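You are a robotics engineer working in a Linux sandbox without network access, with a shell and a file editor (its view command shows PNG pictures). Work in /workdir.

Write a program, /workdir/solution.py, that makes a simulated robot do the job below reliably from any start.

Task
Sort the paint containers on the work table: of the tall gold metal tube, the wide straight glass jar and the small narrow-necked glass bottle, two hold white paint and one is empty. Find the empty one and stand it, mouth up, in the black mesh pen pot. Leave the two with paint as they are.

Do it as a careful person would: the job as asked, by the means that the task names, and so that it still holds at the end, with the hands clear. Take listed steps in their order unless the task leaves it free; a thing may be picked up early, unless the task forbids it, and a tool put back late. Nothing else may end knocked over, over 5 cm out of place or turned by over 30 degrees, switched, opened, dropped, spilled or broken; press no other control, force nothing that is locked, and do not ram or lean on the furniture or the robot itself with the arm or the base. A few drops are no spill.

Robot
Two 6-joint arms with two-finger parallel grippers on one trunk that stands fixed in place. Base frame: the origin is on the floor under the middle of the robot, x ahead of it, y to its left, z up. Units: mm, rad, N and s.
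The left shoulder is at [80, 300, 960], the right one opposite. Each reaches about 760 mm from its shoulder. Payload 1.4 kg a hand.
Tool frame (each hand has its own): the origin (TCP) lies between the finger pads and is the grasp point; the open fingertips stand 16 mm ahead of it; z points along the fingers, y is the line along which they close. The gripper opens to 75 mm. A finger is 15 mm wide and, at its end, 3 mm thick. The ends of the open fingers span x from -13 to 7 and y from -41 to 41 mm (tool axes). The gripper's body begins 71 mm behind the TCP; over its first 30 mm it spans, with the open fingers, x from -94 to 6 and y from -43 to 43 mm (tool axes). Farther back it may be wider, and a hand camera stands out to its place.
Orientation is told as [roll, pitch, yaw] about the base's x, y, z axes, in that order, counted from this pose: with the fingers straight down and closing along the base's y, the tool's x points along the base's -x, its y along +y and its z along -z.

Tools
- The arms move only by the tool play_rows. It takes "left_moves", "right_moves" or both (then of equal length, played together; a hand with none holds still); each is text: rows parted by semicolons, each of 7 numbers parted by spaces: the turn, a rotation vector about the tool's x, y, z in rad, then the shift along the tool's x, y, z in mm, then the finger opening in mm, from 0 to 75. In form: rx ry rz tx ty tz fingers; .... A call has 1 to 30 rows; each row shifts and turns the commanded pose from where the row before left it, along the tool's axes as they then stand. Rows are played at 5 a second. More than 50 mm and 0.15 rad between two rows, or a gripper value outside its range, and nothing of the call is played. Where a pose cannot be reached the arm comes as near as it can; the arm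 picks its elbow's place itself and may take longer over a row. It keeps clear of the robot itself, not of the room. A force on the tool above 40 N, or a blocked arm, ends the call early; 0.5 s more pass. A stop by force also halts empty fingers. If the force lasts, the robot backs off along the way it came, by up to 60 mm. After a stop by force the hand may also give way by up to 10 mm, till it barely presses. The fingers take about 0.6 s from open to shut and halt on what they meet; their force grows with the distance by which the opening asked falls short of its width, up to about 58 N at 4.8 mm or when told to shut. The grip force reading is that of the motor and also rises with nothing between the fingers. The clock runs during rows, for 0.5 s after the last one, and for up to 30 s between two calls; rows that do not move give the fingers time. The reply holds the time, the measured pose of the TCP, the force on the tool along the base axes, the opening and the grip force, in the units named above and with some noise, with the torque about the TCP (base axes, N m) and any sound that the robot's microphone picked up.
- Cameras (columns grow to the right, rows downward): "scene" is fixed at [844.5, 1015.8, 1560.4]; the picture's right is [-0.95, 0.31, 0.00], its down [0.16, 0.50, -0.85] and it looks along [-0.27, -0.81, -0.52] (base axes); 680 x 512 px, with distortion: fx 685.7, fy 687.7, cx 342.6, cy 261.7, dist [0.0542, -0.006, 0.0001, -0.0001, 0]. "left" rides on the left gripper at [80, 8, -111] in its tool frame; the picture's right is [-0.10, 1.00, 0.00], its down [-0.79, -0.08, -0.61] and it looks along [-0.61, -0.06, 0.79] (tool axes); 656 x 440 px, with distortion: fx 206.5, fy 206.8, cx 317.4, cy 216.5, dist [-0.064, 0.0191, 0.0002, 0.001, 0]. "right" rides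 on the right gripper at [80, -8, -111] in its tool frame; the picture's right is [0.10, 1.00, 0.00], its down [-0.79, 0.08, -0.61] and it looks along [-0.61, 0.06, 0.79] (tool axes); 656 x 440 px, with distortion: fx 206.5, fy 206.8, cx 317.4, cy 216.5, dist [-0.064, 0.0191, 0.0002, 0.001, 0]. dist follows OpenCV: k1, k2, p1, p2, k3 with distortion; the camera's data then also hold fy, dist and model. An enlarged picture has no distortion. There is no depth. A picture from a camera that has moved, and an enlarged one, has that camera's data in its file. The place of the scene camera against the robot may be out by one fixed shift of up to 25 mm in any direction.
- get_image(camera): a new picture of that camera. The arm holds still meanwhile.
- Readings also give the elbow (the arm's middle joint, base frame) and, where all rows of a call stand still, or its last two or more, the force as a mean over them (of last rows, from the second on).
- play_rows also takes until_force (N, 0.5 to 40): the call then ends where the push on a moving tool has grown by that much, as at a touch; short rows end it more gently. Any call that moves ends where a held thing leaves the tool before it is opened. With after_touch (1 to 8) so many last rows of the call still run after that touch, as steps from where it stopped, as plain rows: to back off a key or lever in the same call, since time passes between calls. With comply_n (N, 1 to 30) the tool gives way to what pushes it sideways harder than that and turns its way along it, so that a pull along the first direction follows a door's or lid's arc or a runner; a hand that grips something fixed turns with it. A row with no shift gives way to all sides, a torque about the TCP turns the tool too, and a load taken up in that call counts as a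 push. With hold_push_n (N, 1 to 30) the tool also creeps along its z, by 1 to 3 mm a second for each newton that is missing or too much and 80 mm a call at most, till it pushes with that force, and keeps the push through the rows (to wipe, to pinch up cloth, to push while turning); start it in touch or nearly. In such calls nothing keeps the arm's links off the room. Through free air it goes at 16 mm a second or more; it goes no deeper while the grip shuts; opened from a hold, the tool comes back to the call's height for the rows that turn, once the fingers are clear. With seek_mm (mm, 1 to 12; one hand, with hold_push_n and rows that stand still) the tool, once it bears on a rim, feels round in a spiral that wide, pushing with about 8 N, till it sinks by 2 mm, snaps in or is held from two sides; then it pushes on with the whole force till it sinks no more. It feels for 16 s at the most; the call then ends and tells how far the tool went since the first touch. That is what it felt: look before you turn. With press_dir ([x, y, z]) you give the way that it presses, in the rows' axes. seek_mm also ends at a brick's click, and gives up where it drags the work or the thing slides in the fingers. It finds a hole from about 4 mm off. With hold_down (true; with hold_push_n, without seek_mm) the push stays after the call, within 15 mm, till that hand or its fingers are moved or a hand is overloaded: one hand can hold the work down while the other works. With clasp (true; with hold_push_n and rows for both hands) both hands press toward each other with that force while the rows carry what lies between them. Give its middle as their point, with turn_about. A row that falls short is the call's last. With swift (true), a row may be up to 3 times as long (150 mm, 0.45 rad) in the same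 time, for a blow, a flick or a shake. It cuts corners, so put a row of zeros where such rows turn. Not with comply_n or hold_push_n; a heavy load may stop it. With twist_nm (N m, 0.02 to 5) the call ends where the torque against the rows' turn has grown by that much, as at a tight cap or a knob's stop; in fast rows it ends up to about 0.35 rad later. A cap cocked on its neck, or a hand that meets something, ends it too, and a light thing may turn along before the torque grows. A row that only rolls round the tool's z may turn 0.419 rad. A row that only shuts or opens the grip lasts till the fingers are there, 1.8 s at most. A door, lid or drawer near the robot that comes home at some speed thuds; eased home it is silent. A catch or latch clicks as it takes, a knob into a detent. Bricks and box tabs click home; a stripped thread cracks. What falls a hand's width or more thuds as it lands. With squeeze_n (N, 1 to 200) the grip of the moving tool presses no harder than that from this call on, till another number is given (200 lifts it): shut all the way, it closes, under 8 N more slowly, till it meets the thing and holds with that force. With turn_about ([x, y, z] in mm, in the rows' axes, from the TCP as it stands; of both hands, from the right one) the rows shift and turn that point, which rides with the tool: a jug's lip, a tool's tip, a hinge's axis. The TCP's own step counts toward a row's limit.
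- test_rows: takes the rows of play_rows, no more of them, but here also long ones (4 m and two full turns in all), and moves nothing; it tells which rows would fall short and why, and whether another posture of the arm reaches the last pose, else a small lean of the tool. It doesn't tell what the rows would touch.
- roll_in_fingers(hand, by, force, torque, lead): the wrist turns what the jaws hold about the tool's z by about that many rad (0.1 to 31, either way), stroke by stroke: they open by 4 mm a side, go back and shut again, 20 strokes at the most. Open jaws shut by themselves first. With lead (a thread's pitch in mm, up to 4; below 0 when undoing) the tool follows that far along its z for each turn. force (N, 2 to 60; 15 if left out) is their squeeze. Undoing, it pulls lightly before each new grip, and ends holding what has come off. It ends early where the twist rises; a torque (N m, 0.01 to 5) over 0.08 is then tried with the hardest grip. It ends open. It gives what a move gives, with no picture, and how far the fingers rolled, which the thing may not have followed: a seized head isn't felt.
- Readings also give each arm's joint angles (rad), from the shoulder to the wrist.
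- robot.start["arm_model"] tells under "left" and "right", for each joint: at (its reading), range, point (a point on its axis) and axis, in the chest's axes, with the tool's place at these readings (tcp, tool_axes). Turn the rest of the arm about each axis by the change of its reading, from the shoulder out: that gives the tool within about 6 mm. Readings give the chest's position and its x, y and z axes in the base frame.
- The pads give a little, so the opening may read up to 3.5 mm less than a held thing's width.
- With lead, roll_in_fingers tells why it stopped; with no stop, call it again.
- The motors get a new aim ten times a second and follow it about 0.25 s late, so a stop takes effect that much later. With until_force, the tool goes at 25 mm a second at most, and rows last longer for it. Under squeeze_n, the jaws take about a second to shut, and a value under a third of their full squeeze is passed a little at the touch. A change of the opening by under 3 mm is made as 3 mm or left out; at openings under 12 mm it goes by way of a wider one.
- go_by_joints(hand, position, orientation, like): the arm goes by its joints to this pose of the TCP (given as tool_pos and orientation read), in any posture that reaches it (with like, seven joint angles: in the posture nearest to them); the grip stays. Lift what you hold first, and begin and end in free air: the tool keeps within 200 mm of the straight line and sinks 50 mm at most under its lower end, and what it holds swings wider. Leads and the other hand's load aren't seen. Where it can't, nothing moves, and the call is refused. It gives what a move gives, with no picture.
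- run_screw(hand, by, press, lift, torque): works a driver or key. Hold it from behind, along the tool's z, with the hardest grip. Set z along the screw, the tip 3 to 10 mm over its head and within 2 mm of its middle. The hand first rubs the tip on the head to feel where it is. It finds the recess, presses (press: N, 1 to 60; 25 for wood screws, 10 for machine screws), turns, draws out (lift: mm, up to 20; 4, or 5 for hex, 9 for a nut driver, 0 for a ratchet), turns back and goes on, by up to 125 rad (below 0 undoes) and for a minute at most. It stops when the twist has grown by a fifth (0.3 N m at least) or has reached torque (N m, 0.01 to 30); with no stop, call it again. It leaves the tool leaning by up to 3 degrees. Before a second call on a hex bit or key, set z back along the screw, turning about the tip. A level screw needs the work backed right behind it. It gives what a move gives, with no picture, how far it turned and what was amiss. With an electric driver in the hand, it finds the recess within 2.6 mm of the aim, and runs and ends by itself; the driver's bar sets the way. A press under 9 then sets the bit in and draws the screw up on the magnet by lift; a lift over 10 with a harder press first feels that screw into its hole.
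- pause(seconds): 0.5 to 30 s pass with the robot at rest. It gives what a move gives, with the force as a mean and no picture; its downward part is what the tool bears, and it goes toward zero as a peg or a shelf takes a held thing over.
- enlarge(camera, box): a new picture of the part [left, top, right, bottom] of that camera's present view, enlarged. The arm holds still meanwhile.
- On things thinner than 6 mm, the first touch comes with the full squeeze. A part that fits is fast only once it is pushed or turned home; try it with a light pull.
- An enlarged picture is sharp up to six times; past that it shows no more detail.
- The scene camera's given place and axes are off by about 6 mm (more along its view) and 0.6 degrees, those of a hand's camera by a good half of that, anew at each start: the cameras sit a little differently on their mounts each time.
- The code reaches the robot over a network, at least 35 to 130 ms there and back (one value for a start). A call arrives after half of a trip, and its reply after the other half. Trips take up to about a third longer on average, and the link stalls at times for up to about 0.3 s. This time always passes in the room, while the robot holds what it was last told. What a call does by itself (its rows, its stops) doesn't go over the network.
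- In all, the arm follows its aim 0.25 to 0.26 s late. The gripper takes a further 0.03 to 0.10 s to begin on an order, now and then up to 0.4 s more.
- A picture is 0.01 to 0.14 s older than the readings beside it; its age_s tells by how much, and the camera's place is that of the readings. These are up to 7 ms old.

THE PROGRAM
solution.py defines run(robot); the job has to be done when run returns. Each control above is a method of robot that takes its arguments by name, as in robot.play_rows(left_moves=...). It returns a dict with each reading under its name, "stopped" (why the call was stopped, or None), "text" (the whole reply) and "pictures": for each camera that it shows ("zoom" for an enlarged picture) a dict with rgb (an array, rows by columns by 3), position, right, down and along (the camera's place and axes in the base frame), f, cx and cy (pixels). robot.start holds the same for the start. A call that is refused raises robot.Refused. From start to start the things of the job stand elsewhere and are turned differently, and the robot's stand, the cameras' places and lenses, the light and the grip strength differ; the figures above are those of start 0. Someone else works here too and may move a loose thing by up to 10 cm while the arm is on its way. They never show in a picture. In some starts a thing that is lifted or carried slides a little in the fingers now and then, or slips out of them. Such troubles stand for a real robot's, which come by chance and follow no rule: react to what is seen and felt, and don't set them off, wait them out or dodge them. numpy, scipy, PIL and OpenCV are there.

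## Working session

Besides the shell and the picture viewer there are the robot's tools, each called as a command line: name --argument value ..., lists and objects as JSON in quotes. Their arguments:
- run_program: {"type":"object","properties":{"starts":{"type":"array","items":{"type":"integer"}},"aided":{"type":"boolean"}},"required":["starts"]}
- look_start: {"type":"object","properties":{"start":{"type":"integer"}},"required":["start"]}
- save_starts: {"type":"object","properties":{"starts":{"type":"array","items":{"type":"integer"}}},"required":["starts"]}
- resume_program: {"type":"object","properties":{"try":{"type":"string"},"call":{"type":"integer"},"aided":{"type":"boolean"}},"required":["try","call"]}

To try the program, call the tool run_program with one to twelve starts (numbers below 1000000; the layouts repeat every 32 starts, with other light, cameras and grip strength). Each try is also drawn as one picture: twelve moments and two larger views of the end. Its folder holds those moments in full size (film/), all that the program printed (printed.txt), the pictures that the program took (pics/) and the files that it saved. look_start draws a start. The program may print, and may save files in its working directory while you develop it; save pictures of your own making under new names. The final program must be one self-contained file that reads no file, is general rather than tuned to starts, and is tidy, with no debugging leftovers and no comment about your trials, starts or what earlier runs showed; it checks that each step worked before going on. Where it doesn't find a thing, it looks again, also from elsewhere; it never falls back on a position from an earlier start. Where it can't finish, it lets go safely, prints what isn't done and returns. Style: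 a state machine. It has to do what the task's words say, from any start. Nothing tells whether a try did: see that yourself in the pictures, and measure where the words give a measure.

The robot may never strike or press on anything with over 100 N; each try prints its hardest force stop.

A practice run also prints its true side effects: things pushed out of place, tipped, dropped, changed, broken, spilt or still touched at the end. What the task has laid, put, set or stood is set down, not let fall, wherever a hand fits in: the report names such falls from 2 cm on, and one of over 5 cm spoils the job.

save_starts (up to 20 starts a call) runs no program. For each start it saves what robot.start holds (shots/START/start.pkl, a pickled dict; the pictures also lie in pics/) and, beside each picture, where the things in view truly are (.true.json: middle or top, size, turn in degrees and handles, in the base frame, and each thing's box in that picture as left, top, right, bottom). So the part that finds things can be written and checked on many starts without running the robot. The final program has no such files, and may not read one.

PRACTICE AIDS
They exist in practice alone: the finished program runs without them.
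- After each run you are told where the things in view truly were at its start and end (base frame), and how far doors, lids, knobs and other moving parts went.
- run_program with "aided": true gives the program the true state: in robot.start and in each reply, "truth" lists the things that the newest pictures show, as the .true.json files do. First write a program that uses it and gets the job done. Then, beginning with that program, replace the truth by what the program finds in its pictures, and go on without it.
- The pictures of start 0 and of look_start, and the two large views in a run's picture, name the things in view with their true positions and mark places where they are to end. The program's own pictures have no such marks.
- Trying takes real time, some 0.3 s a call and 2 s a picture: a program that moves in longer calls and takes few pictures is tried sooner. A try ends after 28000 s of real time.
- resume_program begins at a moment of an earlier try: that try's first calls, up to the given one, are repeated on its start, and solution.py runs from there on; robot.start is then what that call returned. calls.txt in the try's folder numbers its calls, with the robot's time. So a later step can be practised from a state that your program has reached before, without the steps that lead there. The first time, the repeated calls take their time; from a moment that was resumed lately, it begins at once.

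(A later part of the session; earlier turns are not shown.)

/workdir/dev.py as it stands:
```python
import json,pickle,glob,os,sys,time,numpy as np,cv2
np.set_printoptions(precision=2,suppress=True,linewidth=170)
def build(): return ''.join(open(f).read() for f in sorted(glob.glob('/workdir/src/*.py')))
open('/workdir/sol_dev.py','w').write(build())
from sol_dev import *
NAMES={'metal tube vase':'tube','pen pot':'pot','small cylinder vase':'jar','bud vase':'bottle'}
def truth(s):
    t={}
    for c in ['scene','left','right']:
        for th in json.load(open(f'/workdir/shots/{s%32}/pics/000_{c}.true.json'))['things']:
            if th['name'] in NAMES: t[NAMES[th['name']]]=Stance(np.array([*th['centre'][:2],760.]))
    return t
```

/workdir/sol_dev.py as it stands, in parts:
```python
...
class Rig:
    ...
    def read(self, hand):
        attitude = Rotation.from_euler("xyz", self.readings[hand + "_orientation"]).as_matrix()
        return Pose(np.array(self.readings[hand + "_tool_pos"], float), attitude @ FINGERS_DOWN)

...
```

run_program --starts '[15,16,17,19,21,22,24,25,26,28,29,30]' --aided true

```text
start 15: the program ran to its end; ended at 72 s after 74 calls; force stops 0; side effects: none; picture: runs/009_start15/film.png
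truly, at the start (base frame, mm): metal tube vase middle [517.0, 98.0, 865.0], turned -144.0 degrees; pen pot middle [731.0, 96.0, 809.0], turned 126.0 degrees; bud vase middle [658.0, -103.0, 835.0], turned 89.0 degrees; small cylinder vase middle [507.0, 213.0, 837.0], turned 173.0 degrees; stapler arm middle [650.0, -251.0, 801.0], turned to -0.0 degrees (shut 0.0, open 9.0); stapler middle [650.0, -250.0, 776.0], turned -96.0 degrees; message card middle [720.0, 220.0, 760.0], its own corners [[779.0, 264.0, 760.0], [653.0, 251.0, 760.0], [661.0, 176.0, 760.0], [787.0, 189.0, 760.0]], 100% lying open; tape dispenser middle [740.0, -250.0, 796.0], turned -80.0 degrees
truly, at the end (base frame, mm): metal tube vase middle [738.0, 96.0, 869.0], turned -157.0 degrees; pen pot middle [731.0, 96.0, 809.0], turned 126.0 degrees; bud vase middle [658.0, -103.0, 835.0], turned 89.0 degrees; small cylinder vase middle [507.0, 213.0, 837.0], turned 173.0 degrees; stapler arm middle [650.0, -251.0, 801.0], turned to -0.0 degrees (shut 0.0, open 9.0); stapler middle [650.0, -250.0, 776.0], turned -96.0 degrees; tape dispenser middle [740.0, -250.0, 796.0], turned -80.0 degrees; ball of twine middle [860.0, -120.0, 795.0], turned -90.0 degrees; small spray bottle trigger middle [911.0, -270.0, 940.0], turned to -0.0 degrees (shut 0.0, open 20.0); small spray bottle middle [880.0, -270.0, 872.0], turned -180.0 degrees
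truly, parts that move: stapler arm turns from 0 (shut) to 9 (open) degrees: -0 at the start, -0 to -0 on the way, -0 at the end; small spray bottle trigger turns from 0 (shut) to 20 (open) degrees: -0 at the start, -0 to -0 on the way, -0 at the end
Done: the empty tube stands mouth up in the pen pot.
RAI SUR PLA APP REA GRA LIF CAR ALI INS REL VER

start 16: the program ran to its end; ended at 67 s after 74 calls; force stops 0; side effects: none; picture: runs/009_start16/film.png
truly, at the start (base frame, mm): metal tube vase middle [572.0, 68.0, 865.0], turned 78.0 degrees; pen pot middle [706.0, 41.0, 809.0], turned -101.0 degrees; bud vase middle [505.0, -94.0, 835.0], turned 172.0 degrees; small cylinder vase middle [523.0, 323.0, 837.0], turned 147.0 degrees; stapler arm middle [650.0, -251.0, 801.0], turned to -0.0 degrees (shut 0.0, open 9.0); stapler middle [650.0, -250.0, 776.0], turned -96.0 degrees; message card middle [720.0, 220.0, 760.0], its own corners [[779.0, 264.0, 760.0], [653.0, 251.0, 760.0], [661.0, 176.0, 760.0], [787.0, 189.0, 760.0]], 100% lying open; tape dispenser middle [740.0, -250.0, 796.0], turned -80.0 degrees
truly, at the end (base frame, mm): metal tube vase middle [706.0, 45.0, 869.0], turned 90.0 degrees; pen pot middle [706.0, 41.0, 809.0], turned -101.0 degrees; bud vase middle [505.0, -94.0, 835.0], turned 172.0 degrees; small cylinder vase middle [523.0, 323.0, 837.0], turned 147.0 degrees; stapler arm middle [650.0, -251.0, 801.0], turned to -0.0 degrees (shut 0.0, open 9.0); stapler middle [650.0, -250.0, 776.0], turned -96.0 degrees; tape dispenser middle [740.0, -250.0, 796.0], turned -80.0 degrees
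truly, parts that move: stapler arm turns from 0 (shut) to 9 (open) degrees: -0 at the start, -0 to -0 on the way, -0 at the end; small spray bottle trigger turns from 0 (shut) to 20 (open) degrees: -0 at the start, -0 to -0 on the way, -0 at the end
Done: the empty tube stands mouth up in the pen pot.
RAI SUR PLA APP PLA APP REA GRA LIF CAR ALI INS REL VER

start 17: the program ran to its end; ended at 69 s after 75 calls; force stops 0; side effects: none; picture: runs/009_start17/film.png
truly, at the start (base frame, mm): metal tube vase middle [491.0, 131.0, 865.0], turned 135.0 degrees; pen pot middle [630.0, -63.0, 809.0], turned -61.0 degrees; bud vase middle [486.0, 26.0, 835.0], turned -34.0 degrees; small cylinder vase middle [506.0, 294.0, 837.0], turned 119.0 degrees; stapler arm middle [650.0, -251.0, 801.0], turned to -0.0 degrees (shut 0.0, open 9.0); stapler middle [650.0, -250.0, 776.0], turned -96.0 degrees; message card middle [720.0, 220.0, 760.0], its own corners [[779.0, 264.0, 760.0], [653.0, 251.0, 760.0], [661.0, 176.0, 760.0], [787.0, 189.0, 760.0]], 100% lying open; tape dispenser middle [740.0, -250.0, 796.0], turned -80.0 degrees
truly, at the end (base frame, mm): metal tube vase middle [635.0, -60.0, 869.0], turned 114.0 degrees; pen pot middle [630.0, -63.0, 809.0], turned -61.0 degrees; bud vase middle [486.0, 26.0, 835.0], turned -34.0 degrees; small cylinder vase middle [506.0, 294.0, 837.0], turned 119.0 degrees; stapler arm middle [650.0, -251.0, 801.0], turned to -0.0 degrees (shut 0.0, open 9.0); stapler middle [650.0, -250.0, 776.0], turned -96.0 degrees
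truly, parts that move: stapler arm turns from 0 (shut) to 9 (open) degrees: -0 at the start, -0 to -0 on the way, -0 at the end; small spray bottle trigger turns from 0 (shut) to 20 (open) degrees: -0 at the start, -0 to -0 on the way, -0 at the end
Done: the empty tube stands mouth up in the pen pot.
RAI SUR PLA APP REA GRA LIF CAR ALI INS REL VER

start 19: the program ran to its end; ended at 75 s after 82 calls; force stops 0; side effects: none; picture: runs/009_start19/film.png
truly, at the start (base frame, mm): metal tube vase middle [735.0, 160.0, 865.0], turned 132.0 degrees; pen pot middle [714.0, -35.0, 809.0], turned -16.0 degrees; bud vase middle [521.0, -179.0, 835.0], turned -53.0 degrees; small cylinder vase middle [511.0, 312.0, 837.0], turned 171.0 degrees; stapler arm middle [650.0, -201.0, 801.0], turned to -0.0 degrees (shut 0.0, open 9.0); stapler middle [650.0, -200.0, 776.0], turned -96.0 degrees; message card middle [720.0, 270.0, 760.0], its own corners [[779.0, 314.0, 760.0], [653.0, 301.0, 760.0], [661.0, 226.0, 760.0], [787.0, 239.0, 760.0]], 100% lying open; tape dispenser middle [740.0, -200.0, 796.0], turned -80.0 degrees
truly, at the end (base frame, mm): metal tube vase middle [724.0, -38.0, 869.0], turned 103.0 degrees; pen pot middle [714.0, -35.0, 809.0], turned -16.0 degrees; bud vase middle [521.0, -179.0, 835.0], turned -53.0 degrees; small cylinder vase middle [511.0, 312.0, 837.0], turned 171.0 degrees; stapler arm middle [650.0, -201.0, 801.0], turned to -0.0 degrees (shut 0.0, open 9.0); stapler middle [650.0, -200.0, 776.0], turned -96.0 degrees; tape dispenser middle [740.0, -200.0, 796.0], turned -80.0 degrees; small spray bottle middle [880.0, -220.0, 872.0], turned -180.0 degrees; small spray bottle trigger middle [911.0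, -220.0, 940.0], turned to -0.0 degrees (shut 0.0, open 20.0); ball of twine middle [860.0, -70.0, 795.0], turned -90.0 degrees
truly, parts that move: stapler arm turns from 0 (shut) to 9 (open) degrees: -0 at the start, -0 to -0 on the way, -0 at the end; small spray bottle trigger turns from 0 (shut) to 20 (open) degrees: -0 at the start, -0 to -0 on the way, -0 at the end
Done: the empty tube stands mouth up in the pen pot.
RAI SUR PLA APP REA GRA LIF CAR ALI INS REL VER

start 21: the program ran to its end; ended at 67 s after 71 calls; force stops 0; side effects: none; picture: runs/009_start21/film.png
truly, at the start (base frame, mm): metal tube vase middle [520.0, 123.0, 865.0], turned -51.0 degrees; pen pot middle [746.0, 42.0, 809.0], turned -102.0 degrees; bud vase middle [574.0, -111.0, 835.0], turned -47.0 degrees; small cylinder vase middle [629.0, 349.0, 837.0], turned -120.0 degrees; stapler arm middle [650.0, -251.0, 801.0], turned to -0.0 degrees (shut 0.0, open 9.0); stapler middle [650.0, -250.0, 776.0], turned -96.0 degrees; message card middle [720.0, 220.0, 760.0], its own corners [[779.0, 264.0, 760.0], [653.0, 251.0, 760.0], [661.0, 176.0, 760.0], [787.0, 189.0, 760.0]], 100% lying open; tape dispenser middle [740.0, -250.0, 796.0], turned -80.0 degrees
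truly, at the end (base frame, mm): metal tube vase middle [752.0, 38.0, 869.0], turned -21.0 degrees; pen pot middle [746.0, 42.0, 809.0], turned -101.0 degrees; bud vase middle [574.0, -111.0, 835.0], turned -47.0 degrees; small cylinder vase middle [629.0, 349.0, 837.0], turned -120.0 degrees; stapler arm middle [650.0, -251.0, 801.0], turned to -0.0 degrees (shut 0.0, open 9.0); stapler middle [650.0, -250.0, 776.0], turned -96.0 degrees; tape dispenser middle [740.0, -250.0, 796.0], turned -80.0 degrees; ball of twine middle [860.0, -120.0, 795.0], turned -90.0 degrees; small spray bottle trigger middle [911.0, -270.0, 940.0], turned to -0.0 degrees (shut 0.0, open 20.0); small spray bottle middle [880.0, -270.0, 872.0], turned -180.0 degrees; message card middle [720.0, 220.0, 760.0], its own corners [[779.0, 264.0, 760.0], [653.0, 251.0, 760.0], [661.0, 176.0, 760.0], [787.0, 189.0, 760.0]], 100% lying open
truly, parts that move: stapler arm turns from 0 (shut) to 9 (open) degrees: -0 at the start, -0 to -0 on the way, -0 at the end; small spray bottle trigger turns from 0 (shut) to 20 (open) degrees: -0 at the start, -0 to -0 on the way, -0 at the end
Done: the empty tube stands mouth up in the pen pot.
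RAI SUR PLA APP REA GRA LIF CAR ALI INS REL VER

start 22: the program ran to its end; ended at 67 s after 71 calls; force stops 0; side effects: none; picture: runs/009_start22/film.png
truly, at the start (base frame, mm): metal tube vase middle [664.0, 125.0, 865.0], turned -81.0 degrees; pen pot middle [599.0, 26.0, 809.0], turned -96.0 degrees; bud vase middle [527.0, -101.0, 835.0], turned 153.0 degrees; small cylinder vase middle [458.0, 345.0, 837.0], turned -44.0 degrees; stapler arm middle [600.0, -251.0, 801.0], turned to -0.0 degrees (shut 0.0, open 9.0); stapler middle [600.0, -250.0, 776.0], turned -96.0 degrees; tape dispenser middle [690.0, -250.0, 796.0], turned -80.0 degrees; message card middle [670.0, 220.0, 760.0], its own corners [[729.0, 264.0, 760.0], [603.0, 251.0, 760.0], [611.0, 176.0, 760.0], [737.0, 189.0, 760.0]], 100% lying open; small spray bottle middle [830.0, -270.0, 872.0], turned -180.0 degrees
truly, at the end (base frame, mm): metal tube vase middle [604.0, 23.0, 869.0], turned -92.0 degrees; pen pot middle [599.0, 26.0, 809.0], turned -96.0 degrees; bud vase middle [527.0, -101.0, 835.0], turned 153.0 degrees; small cylinder vase middle [458.0, 345.0, 837.0], turned -44.0 degrees; stapler arm middle [600.0, -251.0, 801.0], turned to -0.0 degrees (shut 0.0, open 9.0); stapler middle [600.0, -250.0, 776.0], turned -96.0 degrees; tape dispenser middle [690.0, -250.0, 796.0], turned -80.0 degrees; message card middle [670.0, 220.0, 760.0], its own corners [[729.0, 264.0, 760.0], [603.0, 251.0, 760.0], [611.0, 176.0, 760.0], [737.0, 189.0, 760.0]], 100% lying open; ball of twine middle [810.0, -120.0, 795.0], turned -90.0 degrees
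truly, parts that move: stapler arm turns from 0 (shut) to 9 (open) degrees: -0 at the start, -0 to -0 on the way, -0 at the end; small spray bottle trigger turns from 0 (shut) to 20 (open) degrees: -0 at the start, -0 to -0 on the way, -0 at the end
Done: the empty tube stands mouth up in the pen pot.
RAI SUR PLA APP PLA APP REA GRA LIF CAR CAR ALI INS REL VER

start 24: the program ran to its end; ended at 70 s after 75 calls; force stops 0; side effects: none; picture: runs/009_start24/film.png
truly, at the start (base frame, mm): metal tube vase middle [517.0, 137.0, 865.0], turned 92.0 degrees; pen pot middle [699.0, 11.0, 809.0], turned -142.0 degrees; bud vase middle [517.0, -67.0, 835.0], turned -135.0 degrees; small cylinder vase middle [521.0, 236.0, 837.0], turned -9.0 degrees; stapler arm middle [650.0, -201.0, 801.0], turned to -0.0 degrees (shut 0.0, open 9.0); stapler middle [650.0, -200.0, 776.0], turned -96.0 degrees; message card middle [720.0, 270.0, 760.0], its own corners [[779.0, 314.0, 760.0], [653.0, 301.0, 760.0], [661.0, 226.0, 760.0], [787.0, 239.0, 760.0]], 100% lying open; tape dispenser middle [740.0, -200.0, 796.0], turned -80.0 degrees
truly, at the end (base frame, mm): metal tube vase middle [706.0, 8.0, 869.0], turned 133.0 degrees; pen pot middle [699.0, 11.0, 809.0], turned -142.0 degrees; bud vase middle [517.0, -67.0, 835.0], turned -135.0 degrees; small cylinder vase middle [521.0, 236.0, 837.0], turned -9.0 degrees; stapler arm middle [650.0, -201.0, 801.0], turned to -0.0 degrees (shut 0.0, open 9.0); stapler middle [650.0, -200.0, 776.0], turned -96.0 degrees; tape dispenser middle [740.0, -200.0, 796.0], turned -80.0 degrees; small spray bottle middle [880.0, -220.0, 872.0], turned -180.0 degrees; ball of twine middle [860.0,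 -70.0, 795.0], turned -90.0 degrees
truly, parts that move: stapler arm turns from 0 (shut) to 9 (open) degrees: -0 at the start, -0 to -0 on the way, -0 at the end; small spray bottle trigger turns from 0 (shut) to 20 (open) degrees: -0 at the start, -0 to -0 on the way, -0 at the end
Done: the empty tube stands mouth up in the pen pot.
RAI SUR PLA APP REA GRA LIF CAR ALI INS REL VER

start 25: the program ran to its end; ended at 72 s after 76 calls; force stops 0; side effects: none; picture: runs/009_start25/film.png
truly, at the start (base frame, mm): metal tube vase middle [591.0, 79.0, 865.0], turned -23.0 degrees; pen pot middle [651.0, -42.0, 809.0], turned 104.0 degrees; bud vase middle [485.0, -9.0, 835.0], turned 148.0 degrees; small cylinder vase middle [483.0, 293.0, 837.0], turned -21.0 degrees; stapler arm middle [600.0, -201.0, 801.0], turned to -0.0 degrees (shut 0.0, open 9.0); stapler middle [600.0, -200.0, 776.0], turned -96.0 degrees; message card middle [670.0, 270.0, 760.0], its own corners [[729.0, 314.0, 760.0], [603.0, 301.0, 760.0], [611.0, 226.0, 760.0], [737.0, 239.0, 760.0]], 100% lying open; tape dispenser middle [690.0, -200.0, 796.0], turned -80.0 degrees; small spray bottle middle [830.0, -220.0, 872.0], turned -180.0 degrees
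truly, at the end (base frame, mm): metal tube vase middle [658.0, -46.0, 869.0], turned -50.0 degrees; pen pot middle [651.0, -42.0, 809.0], turned 104.0 degrees; bud vase middle [485.0, -9.0, 835.0], turned 148.0 degrees; small cylinder vase middle [483.0, 293.0, 837.0], turned -21.0 degrees; stapler arm middle [600.0, -201.0, 801.0], turned to -0.0 degrees (shut 0.0, open 9.0); stapler middle [600.0, -200.0, 776.0], turned -96.0 degrees; tape dispenser middle [690.0, -200.0, 796.0], turned -80.0 degrees; ball of twine middle [810.0, -70.0, 795.0], turned -90.0 degrees; message card middle [670.0, 270.0, 760.0], its own corners [[729.0, 314.0, 760.0], [603.0, 301.0, 760.0], [611.0, 226.0, 760.0], [737.0, 239.0, 760.0]], 100% lying open; small spray bottle middle [830.0, -220.0, 872.0], turned -180.0 degrees; small spray bottle trigger middle [861.0, -220.0, 940.0], turned to -0.0 degrees (shut 0.0, open 20.0)
truly, parts that move: stapler arm turns from 0 (shut) to 9 (open) degrees: -0 at the start, -0 to -0 on the way, -0 at the end; small spray bottle trigger turns from 0 (shut) to 20 (open) degrees: -0 at the start, -0 to -0 on the way, -0 at the end
Done: the empty tube stands mouth up in the pen pot.
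RAI SUR PLA APP REA GRA LIF CAR CAR ALI INS REL VER

start 26: the program ran to its end; ended at 68 s after 76 calls; force stops 0; side effects: none; picture: runs/009_start26/film.png
truly, at the start (base frame, mm): metal tube vase middle [714.0, -23.0, 865.0], turned 110.0 degrees; pen pot middle [641.0, -143.0, 809.0], turned -161.0 degrees; bud vase middle [539.0, -284.0, 835.0], turned 63.0 degrees; small cylinder vase middle [593.0, 123.0, 837.0], turned 6.0 degrees; stapler arm middle [650.0, -301.0, 801.0], turned to -0.0 degrees (shut 0.0, open 9.0); stapler middle [650.0, -300.0, 776.0], turned -96.0 degrees; tape dispenser middle [740.0, -300.0, 796.0], turned -80.0 degrees; message card middle [720.0, 170.0, 760.0], its own corners [[779.0, 214.0, 760.0], [653.0, 201.0, 760.0], [661.0, 126.0, 760.0], [787.0, 139.0, 760.0]], 100% lying open
truly, at the end (base frame, mm): metal tube vase middle [645.0, -147.0, 869.0], turned 71.0 degrees; pen pot middle [641.0, -143.0, 809.0], turned -161.0 degrees; bud vase middle [539.0, -284.0, 835.0], turned 63.0 degrees; small cylinder vase middle [593.0, 123.0, 837.0], turned 6.0 degrees; stapler arm middle [650.0, -301.0, 801.0], turned to -0.0 degrees (shut 0.0, open 9.0); message card middle [720.0, 170.0, 760.0], its own corners [[779.0, 214.0, 760.0], [653.0, 201.0, 760.0], [661.0, 126.0, 760.0], [787.0, 139.0, 760.0]], 100% lying open; stapler middle [650.0, -300.0, 776.0], turned -96.0 degrees
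truly, parts that move: stapler arm turns from 0 (shut) to 9 (open) degrees: -0 at the start, -0 to -0 on the way, -0 at the end; small spray bottle trigger turns from 0 (shut) to 20 (open) degrees: -0 at the start, -0 to -0 on the way, -0 at the end
Done: the empty tube stands mouth up in the pen pot.
RAI SUR PLA APP REA GRA LIF CAR ALI INS REL VER

start 28: the program ran to its end; ended at 69 s after 74 calls; force stops 0; side effects: none; picture: runs/009_start28/film.png
truly, at the start (base frame, mm): metal tube vase middle [702.0, 125.0, 865.0], turned 82.0 degrees; pen pot middle [635.0, -34.0, 809.0], turned 67.0 degrees; bud vase middle [507.0, -165.0, 835.0], turned 143.0 degrees; small cylinder vase middle [515.0, 115.0, 837.0], turned 178.0 degrees; stapler arm middle [600.0, -251.0, 801.0], turned to -0.0 degrees (shut 0.0, open 9.0); stapler middle [600.0, -250.0, 776.0], turned -96.0 degrees; message card middle [670.0, 220.0, 760.0], its own corners [[729.0, 264.0, 760.0], [603.0, 251.0, 760.0], [611.0, 176.0, 760.0], [737.0, 189.0, 760.0]], 100% lying open; tape dispenser middle [690.0, -250.0, 796.0], turned -80.0 degrees; small spray bottle middle [830.0, -270.0, 872.0], turned -180.0 degrees
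truly, at the end (base frame, mm): metal tube vase middle [640.0, -32.0, 869.0], turned 115.0 degrees; pen pot middle [635.0, -34.0, 809.0], turned 67.0 degrees; bud vase middle [507.0, -165.0, 835.0], turned 143.0 degrees; small cylinder vase middle [515.0, 115.0, 837.0], turned 178.0 degrees; stapler arm middle [600.0, -251.0, 801.0], turned to -0.0 degrees (shut 0.0, open 9.0); stapler middle [600.0, -250.0, 776.0], turned -96.0 degrees; tape dispenser middle [690.0, -250.0, 796.0], turned -80.0 degrees; small spray bottle middle [830.0, -270.0, 872.0], turned -180.0 degrees; ball of twine middle [810.0, -120.0, 795.0], turned -90.0 degrees; small spray bottle trigger middle [861.0, -270.0, 940.0], turned to -0.0 degrees (shut 0.0, open 20.0); message card middle [670.0, 220.0, 760.0], its own corners [[729.0, 264.0, 760.0], [603.0, 251.0, 760.0], [611.0, 176.0, 760.0], [737.0, 189.0, 760.0]], 100% lying open
truly, parts that move: stapler arm turns from 0 (shut) to 9 (open) degrees: -0 at the start, -0 to -0 on the way, -0 at the end; small spray bottle trigger turns from 0 (shut) to 20 (open) degrees: -0 at the start, -0 to -0 on the way, -0 at the end
Done: the empty tube stands mouth up in the pen pot.
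RAI SUR PLA APP REA GRA LIF CAR ALI INS REL VER

start 29: the program ran to its end; ended at 61 s after 67 calls; force stops 0; side effects: none; picture: runs/009_start29/film.png
truly, at the start (base frame, mm): metal tube vase middle [493.0, 24.0, 865.0], turned 134.0 degrees; pen pot middle [593.0, -10.0, 809.0], turned -110.0 degrees; bud vase middle [493.0, -184.0, 835.0], turned -26.0 degrees; small cylinder vase middle [518.0, 188.0, 837.0], turned 16.0 degrees; stapler arm middle [650.0, -251.0, 801.0], turned to -0.0 degrees (shut 0.0, open 9.0); stapler middle [650.0, -250.0, 776.0], turned -96.0 degrees; message card middle [720.0, 220.0, 760.0], its own corners [[779.0, 264.0, 760.0], [653.0, 251.0, 760.0], [661.0, 176.0, 760.0], [787.0, 189.0, 760.0]], 100% lying open; tape dispenser middle [740.0, -250.0, 796.0], turned -80.0 degrees
truly, at the end (base frame, mm): metal tube vase middle [597.0, -5.0, 869.0], turned 155.0 degrees; pen pot middle [593.0, -10.0, 809.0], turned -110.0 degrees; bud vase middle [493.0, -184.0, 835.0], turned -26.0 degrees; small cylinder vase middle [518.0, 188.0, 837.0], turned 16.0 degrees; stapler arm middle [650.0, -251.0, 801.0], turned to -0.0 degrees (shut 0.0, open 9.0); message card middle [720.0, 220.0, 760.0], its own corners [[779.0, 264.0, 760.0], [653.0, 251.0, 760.0], [661.0, 176.0, 760.0], [787.0, 189.0, 760.0]], 100% lying open; stapler middle [650.0, -250.0, 776.0], turned -96.0 degrees
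truly, parts that move: stapler arm turns from 0 (shut) to 9 (open) degrees: -0 at the start, -0 to -0 on the way, -0 at the end; small spray bottle trigger turns from 0 (shut) to 20 (open) degrees: -0 at the start, -0 to -0 on the way, -0 at the end
Done: the empty tube stands mouth up in the pen pot.
RAI SUR PLA APP REA GRA LIF CAR ALI INS REL VER

start 30: the program ran to its end; ended at 83 s after 89 calls; force stops 0; side effects: none; picture: runs/009_start30/film.png
truly, at the start (base frame, mm): metal tube vase middle [514.0, 240.0, 865.0], turned 172.0 degrees; pen pot middle [627.0, -55.0, 809.0], turned -155.0 degrees; bud vase middle [509.0, 50.0, 835.0], turned 35.0 degrees; small cylinder vase middle [541.0, 365.0, 837.0], turned 115.0 degrees; stapler arm middle [650.0, -201.0, 801.0], turned to -0.0 degrees (shut 0.0, open 9.0); stapler middle [650.0, -200.0, 776.0], turned -96.0 degrees; tape dispenser middle [740.0, -200.0, 796.0], turned -80.0 degrees; message card middle [720.0, 270.0, 760.0], its own corners [[779.0, 314.0, 760.0], [653.0, 301.0, 760.0], [661.0, 226.0, 760.0], [787.0, 239.0, 760.0]], 100% lying open
truly, at the end (base frame, mm): metal tube vase middle [642.0, -51.0, 869.0], turned 134.0 degrees; pen pot middle [631.0, -54.0, 809.0], turned -155.0 degrees; bud vase middle [509.0, 50.0, 835.0], turned 35.0 degrees; small cylinder vase middle [541.0, 365.0, 837.0], turned 115.0 degrees; stapler arm middle [650.0, -201.0, 801.0], turned to -0.0 degrees (shut 0.0, open 9.0); stapler middle [650.0, -200.0, 776.0], turned -96.0 degrees
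truly, parts that move: stapler arm turns from 0 (shut) to 9 (open) degrees: -0 at the start, -0 to -0 on the way, -0 at the end; small spray bottle trigger turns from 0 (shut) to 20 (open) degrees: -0 at the start, -0 to -0 on the way, -0 at the end
   TEXT 83 right hand out of reach, approached as far as the arm can: row 1 (row 1: the arm can't take that pose from this posture; short by 0.0 mm and 0.052 rad)
Done: the empty tube stands mouth up in the pen pot.
RAI SUR PLA APP REA GRA LIF CAR ALI INS REL VER
```

```bash
cd /workdir && cat > summ.py <<'E'
import sys,re,glob
for d in sorted(sum((glob.glob(f'/workdir/runs/{a}') for a in sys.argv[1:]),[])):
    L=open(d+'/detail.txt').read().split('\n');ov=[];plans=[];places=[];worst={};seenL=False;st='';al=[]
    for l in L:
        if l.startswith('=='):
            st=l.split()[1]
            if st=='APPROACH': w=l.split()[6:];plans.append(w[0][0]+w[1][1:]+w[2]+'/'+w[4])
        if 'PLACE' in l and seenL:
            w=l.split();places.append(st[:3]+':'+w[1][0]+' '+' '.join(w[-3:]))
        if l.startswith('aside'): al.append(float(l.split()[5]))
        if l.startswith('  L'):
            seenL=True
            m=re.search(r'ov (-?\d+)',l)
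            if m: ov.append(m.group(1))
            for p in l.split('|')[1:]:
                m=re.search(r'\((-?\d+) (-?\d+)\)',p)
                if m: e=(int(m.group(1))**2+int(m.group(2))**2)**.5;worst[p[1]]=max(worst.get(p[1],0),round(e))
    print(d.split('/')[-1][9:],' '.join(plans),'| ov',' '.join(ov),'| err',' '.join(k+str(v) for k,v in worst.items()),'| al',len(al),max(al,default=0),'|',', '.join(places))
E
python summ.py '008*' '009*'
```

```text
10 r170p25/10 | ov 45 45 43 42 42 42 43 43 | err t5 b6 j10 p6 | al 2 2.6 | 
11 l146p15/0 | ov 65 64 65 65 64 83 82 75 | err t15 b15 j9 p15 | al 2 2.0 | 
12 l170p20/7 | ov 41 40 37 36 37 37 37 41 | err t7 b6 j9 p7 | al 2 1.3 | REA:j l6s7 was s7
13 r146p5/7 r146p5/10 r170p5/10 r170p5/10 r170p5/10 | ov 66 66 | err t102 b9 j8 p9 | al 0 0 | SUR:b s9l9r9 was s9, SUR:p s6l3r3 was r3, SUR:p s6l5r4 was s6r4
14 r132p15/7 | ov 83 83 87 87 86 86 85 84 77 91 | err t14 b16 j9 p13 | al 4 2.1 | 
2 l146p10/7 | ov 31 31 25 17 18 18 18 19 16 | err t11 b11 j11 p11 | al 2 1.2 | VER:t s7l6r6 was l6r6, VER:t s7l6r6 was s7l6r6
23 l170p10/10 | ov 40 40 37 36 36 36 37 39 | err t5 b6 j8 p5 | al 2 1.7 | 
3 r170p20/0 l146p20/4 | ov 18 66 70 67 65 65 26 28 27 25 | err t6 b7 j9 p5 | al 3 1.9 | 
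36 l170p20/0 | ov 42 34 34 33 33 33 33 41 | err t5 b5 p8 j4 | al 2 1.8 | SUR:j l7 was -, VER:t s6l6r6 was s6r6
6 r170p25/10 | ov 43 43 43 43 43 43 43 44 | err t7 b6 j9 p6 | al 2 2.7 | 
8 l132p10/4 | ov 77 48 54 54 54 51 48 47 45 45 58 | err t15 b11 j14 p15 | al 2 1.4 | INS:j r8 was -, INS:j s6r8 was r8
9 l146p5/0 l146p5/0 | ov 46 5 4 64 64 56 56 56 39 39 58 | err t6 b6 j7 p7 | al 2 1.2 | 
15 l132p15/7 | ov 45 44 46 46 45 45 46 51 | err t7 b9 j6 p7 | al 2 1.2 | VER:t s6l6r7 was l6r7
16 l146p5/0 l146p5/0 | ov 36 35 34 36 35 35 34 33 34 | err t9 b9 j224 p7 | al 2 1.5 | APP:j l4r6 was s5r3
17 r170p25/0 | ov 39 40 40 40 39 39 38 40 45 | err t7 b5 j9 p7 | al 2 1.6 | 
19 l146p5/7 | ov 45 44 44 46 46 47 46 46 46 46 | err t9 b6 j8 p8 | al 3 1.4 | VER:b s8l9 was l9
21 l146p5/7 | ov 39 38 35 35 34 34 32 40 | err t4 b5 j525 p3 | al 2 2.6 | REA:t l8s8 was s8, VER:t s6l6r5 was s6l6
22 l146p20/0 l146p20/0 | ov 65 64 47 47 47 46 44 56 | err t5 b6 j19 p6 | al 2 1.6 | APP:j s8l6r4 was s8r4, INS:p s7l6r5 was s7r5
24 l170p25/10 | ov 40 41 35 33 33 31 32 32 40 | err t4 b11 j4 p6 | al 3 1.8 | 
25 l146p20/7 | ov 65 39 49 45 44 43 44 47 55 | err t10 b9 j11 p10 | al 2 2.6 | 
26 r132p15/0 | ov 77 78 78 80 77 77 78 82 80 | err t8 b8 j4 p7 | al 2 2.3 | 
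28 l146p15/0 | ov 43 42 41 40 40 40 39 38 | err t7 b6 j5 p6 | al 2 1.8 | LIF:p s5r8 was s5r8, VER:t s6l4r6 was l4r5
29 r146p20/0 | ov 65 63 62 62 61 63 57 | err t5 b6 j8 p7 | al 2 1.6 | 
30 r146p15/0 | ov 47 48 46 46 47 48 47 46 49 51 | err t4 b4 j6 p5 | al 2 2.6 | 
```

```bash
cd /workdir && sed -n '/ALIGN/,$p' runs/009_start30/detail.txt | cut -c1-175; python showlog.py runs/009_start30 62 86;  sed -n '/INSERT/,$p' runs/008_start6/detail.txt | cut -c1-175; python showlog.py runs/008_start6 54 72
```

```text
== ALIGN call 62 t 58.8 right h146 p15 lean 0
  L14 c65 | t s8l8r6 628 -55 (1 -1) z142 t1 (-1 t2) | b s7l9   513 51 (4 1) | j s4     545 369 (4 4) | p s6     631 -55 (4 -0) ov 47
aside 5.0 above 45 doubt 2.5 tilt 0.9
  L15 c71 | t s8l8r7 633 -55 (2 -1) z108 t0 (-1 t1) | b s7l8   512 51 (3 1) | j        545 369 (4 4) | p s5     631 -55 (4 -0) ov 46
aside 1.4 above 10 doubt 2.6 tilt 0.3
== INSERT call 71 t 63.6
  L16 c75 | t r7     631 -56 (1 -0) z72 t1 (6 t1) | b s7l8   511 51 (2 1) | j        545 368 (4 3) | p s6l3   630 -55 (3 -0) ov 49
  L17 c82 | t s6l6r6 638 -54 (2 -1) z5 t2 (-0 t3) | b s7l9   511 50 (2 0) | j        545 369 (4 4) | p s6l3   633 -55 (2 -1) ov 51
== RELEASE call 82 t 73.2
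== VERIFY call 85 t 79.0
  L18 c89 | t s7l5r7 642 -53 (0 -2) z4 t1 (-0 t0) | b s8l9r7 509 49 (-0 -1) | j        544 368 (3 3) | p s6l3r6 631 -56 (0 -2)
66 ALIG r 4 t61.6 pos [ 642.  -50. 1032.] lead [ 5. -1.  8.] [ 1. -2. -0.] F [-2. -0.  1.] room 84 op 47.6 58.4 tube [632. -52. 983.] 1
67 ALIG r 2 t62.6 pos [ 641.  -51. 1025.] lead [ 4. -1.  9.] [ 1. -2. -0.] F [-0.  1.  1.] room 87 op 47.6 58.2 tube [631. -53. 976.] 1
68 ALIG r 2 t63.6 pos [ 641.  -52. 1023.] lead [ 4. -1. 11.] [ 1. -2. -0.] F [2. 1. 0.] room 88 op 47.6 57.8 tube [631. -54. 974.] 1
     tube [631. -54. 974.] tilt 1
72 INSE r 7 t66.7 pos [639. -53. 980.] lead [4. 0. 8.] [ 1. -2. -0.] F [-3. -1. -1.] room 103 op 47.6 57.6 tube [630. -56. 931.] 1
     tube [630. -56. 931.] tilt 1
76 INSE r 9 t69.8 pos [640. -51. 918.] lead [ 2. -0.  1.] [ 0. -1. -0.] F [-1. -0.  2.] room 117 op 47.6 57.7 tube [632. -55. 869.] 0
77 INSE r 2 t70.8 pos [640. -50. 918.] lead [ 0. -1. -4.] [-0. -0. -0.] F [0. 0. 2.] room 119 op 47.6 57.4 tube [633. -54. 869.] 1
78 INSE r 2 t71.8 pos [640. -51. 918.] lead [ -2.  -2. -10.] [-1.  1. -0.] F [1. 1. 2.] room 120 op 47.6 58.3 tube [633. -54. 870.] 1
79 INSE r 4 t73.2 pos [642. -50. 918.] lead [ -4.  -3. -25.] [-2.  3. -0.] F [-0.  0.  4.] room 120 op 47.6 57.2 tube [636. -53. 870.] 3
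     tube [636. -53. 870.] tilt 3
83 RELE r 1 t75.8 pos [642. -50. 919.] lead [ -4.  -3. -26.] [-2.  3. -0.] F [-0. -1.  1.] room 120 op 55.6 0.1 tube [642. -51. 869.] 0
   reset
84 RELE r 1 t76.8 pos [642. -50. 919.] lead [ 0.  0. -0.] [0. 0. 0.] F [0. 0. 0.] room 120 op 74.6 0.1 tube [642. -51. 869.] 0
85 RELE r 8 t79.0 pos [556. -58. 897.] lead [ 3.  3. 34.] [ 1. -1. -0.] F [ 5.  2. -2.] room 125 op 74.6 0.1 tube [642. -51. 869.] 0
86 VERI r 13 t82.2 pos [ 399. -235. 1084.] lead [ 4.  2. 26.] [ 0. -0. -0.] F [-4. -1. -6.] room 39 op 74.6 0.1 tube [642. -51. 869.] 0
== INSERT call 56 t 53.4
  L12 c62 | t s8l8r8 701 -146 (-5 2) z60 t5 (0 t5) | b s9l8   540 -231 (-5 1) | j        548 205 (-5 6) | p s6l4   710 -148 (-4 4) ov 43
  L13 c68 | t s6l6r7 715 -145 (-5 3) z7 t5 (1 t5) | b s8l8   539 -231 (-6 1) | j        548 204 (-5 5) | p s7l4r5 713 -148 (-5 3) ov 44
== RELEASE call 68 t 64.7
== VERIFY call 71 t 69.7
  L14 c75 | t s6l6r7 724 -147 (-5 1) z5 t1 (1 t0) | b s8l8r5 539 -233 (-6 -1) | j        548 204 (-5 5) | p s5l4r6 713 -150 (-6 1)
     tube [ 704. -146.  968.] tilt 6
57 INSE r 6 t56.5 pos [ 698. -145. 1032.] lead [ 4. -1.  9.] [ 1. -2. -0.] F [6. 3. 1.] room 59 op 46.0 51.2 tube [ 705. -147.  950.] 7
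58 INSE r 4 t57.9 pos [ 700. -145. 1017.] lead [ 5. -0.  7.] [ 1. -2. -0.] F [-0.  0.  1.] room 61 op 46.0 52.1 tube [ 706. -148.  935.] 6
59 INSE r 2 t59.0 pos [ 701. -145. 1006.] lead [ 5. -0. 12.] [ 1. -2. -0.] F [-2. -1. -1.] room 60 op 46.0 51.9 tube [ 706. -148.  924.] 5
     tube [ 706. -148.  924.] tilt 5
63 INSE r 8 t61.9 pos [ 710. -147.  957.] lead [ 5. -1.  6.] [ 1. -2. -0.] F [2. 1. 0.] room 63 op 46.0 51.8 tube [ 712. -149.  875.] 3
64 INSE r 4 t63.4 pos [ 712. -146.  952.] lead [ 3. -1. -4.] [ 0. -1. -0.] F [-1.  1.  3.] room 65 op 46.0 51.1 tube [ 716. -148.  871.] 4
65 INSE r 3 t64.7 pos [ 714. -146.  952.] lead [  1.  -2. -14.] [-0.  1.  0.] F [1. 0. 4.] room 66 op 46.0 52.0 tube [ 720. -148.  871.] 5
     tube [ 720. -148.  871.] tilt 5
69 RELE r 1 t66.5 pos [ 714. -146.  951.] lead [  1.  -1. -13.] [-0.  0. -0.] F [-1.  1.  2.] room 66 op 55.9 0.0 tube [ 729. -148.  869.] 0
70 RELE r 1 t67.5 pos [ 715. -146.  951.] lead [  0.  -1. -13.] [-0.  1. -0.] F [0. 0. 2.] room 67 op 74.8 0.1 tube [ 729. -148.  869.] 0
71 RELE r 8 t69.7 pos [ 636. -139.  955.] lead [-2.  1.  8.] [ 0. -1. -0.] F [ 6.  2. -1.] room 130 op 74.8 0.1 tube [ 729. -148.  869.] 0
72 VERI r 12 t72.9 pos [ 408. -231. 1110.] lead [ 0. -1.  0.] [0. 0. 0.] F [-2.  1. -2.] room 35 op 74.8 0.1 tube [ 729. -148.  869.] 0
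```

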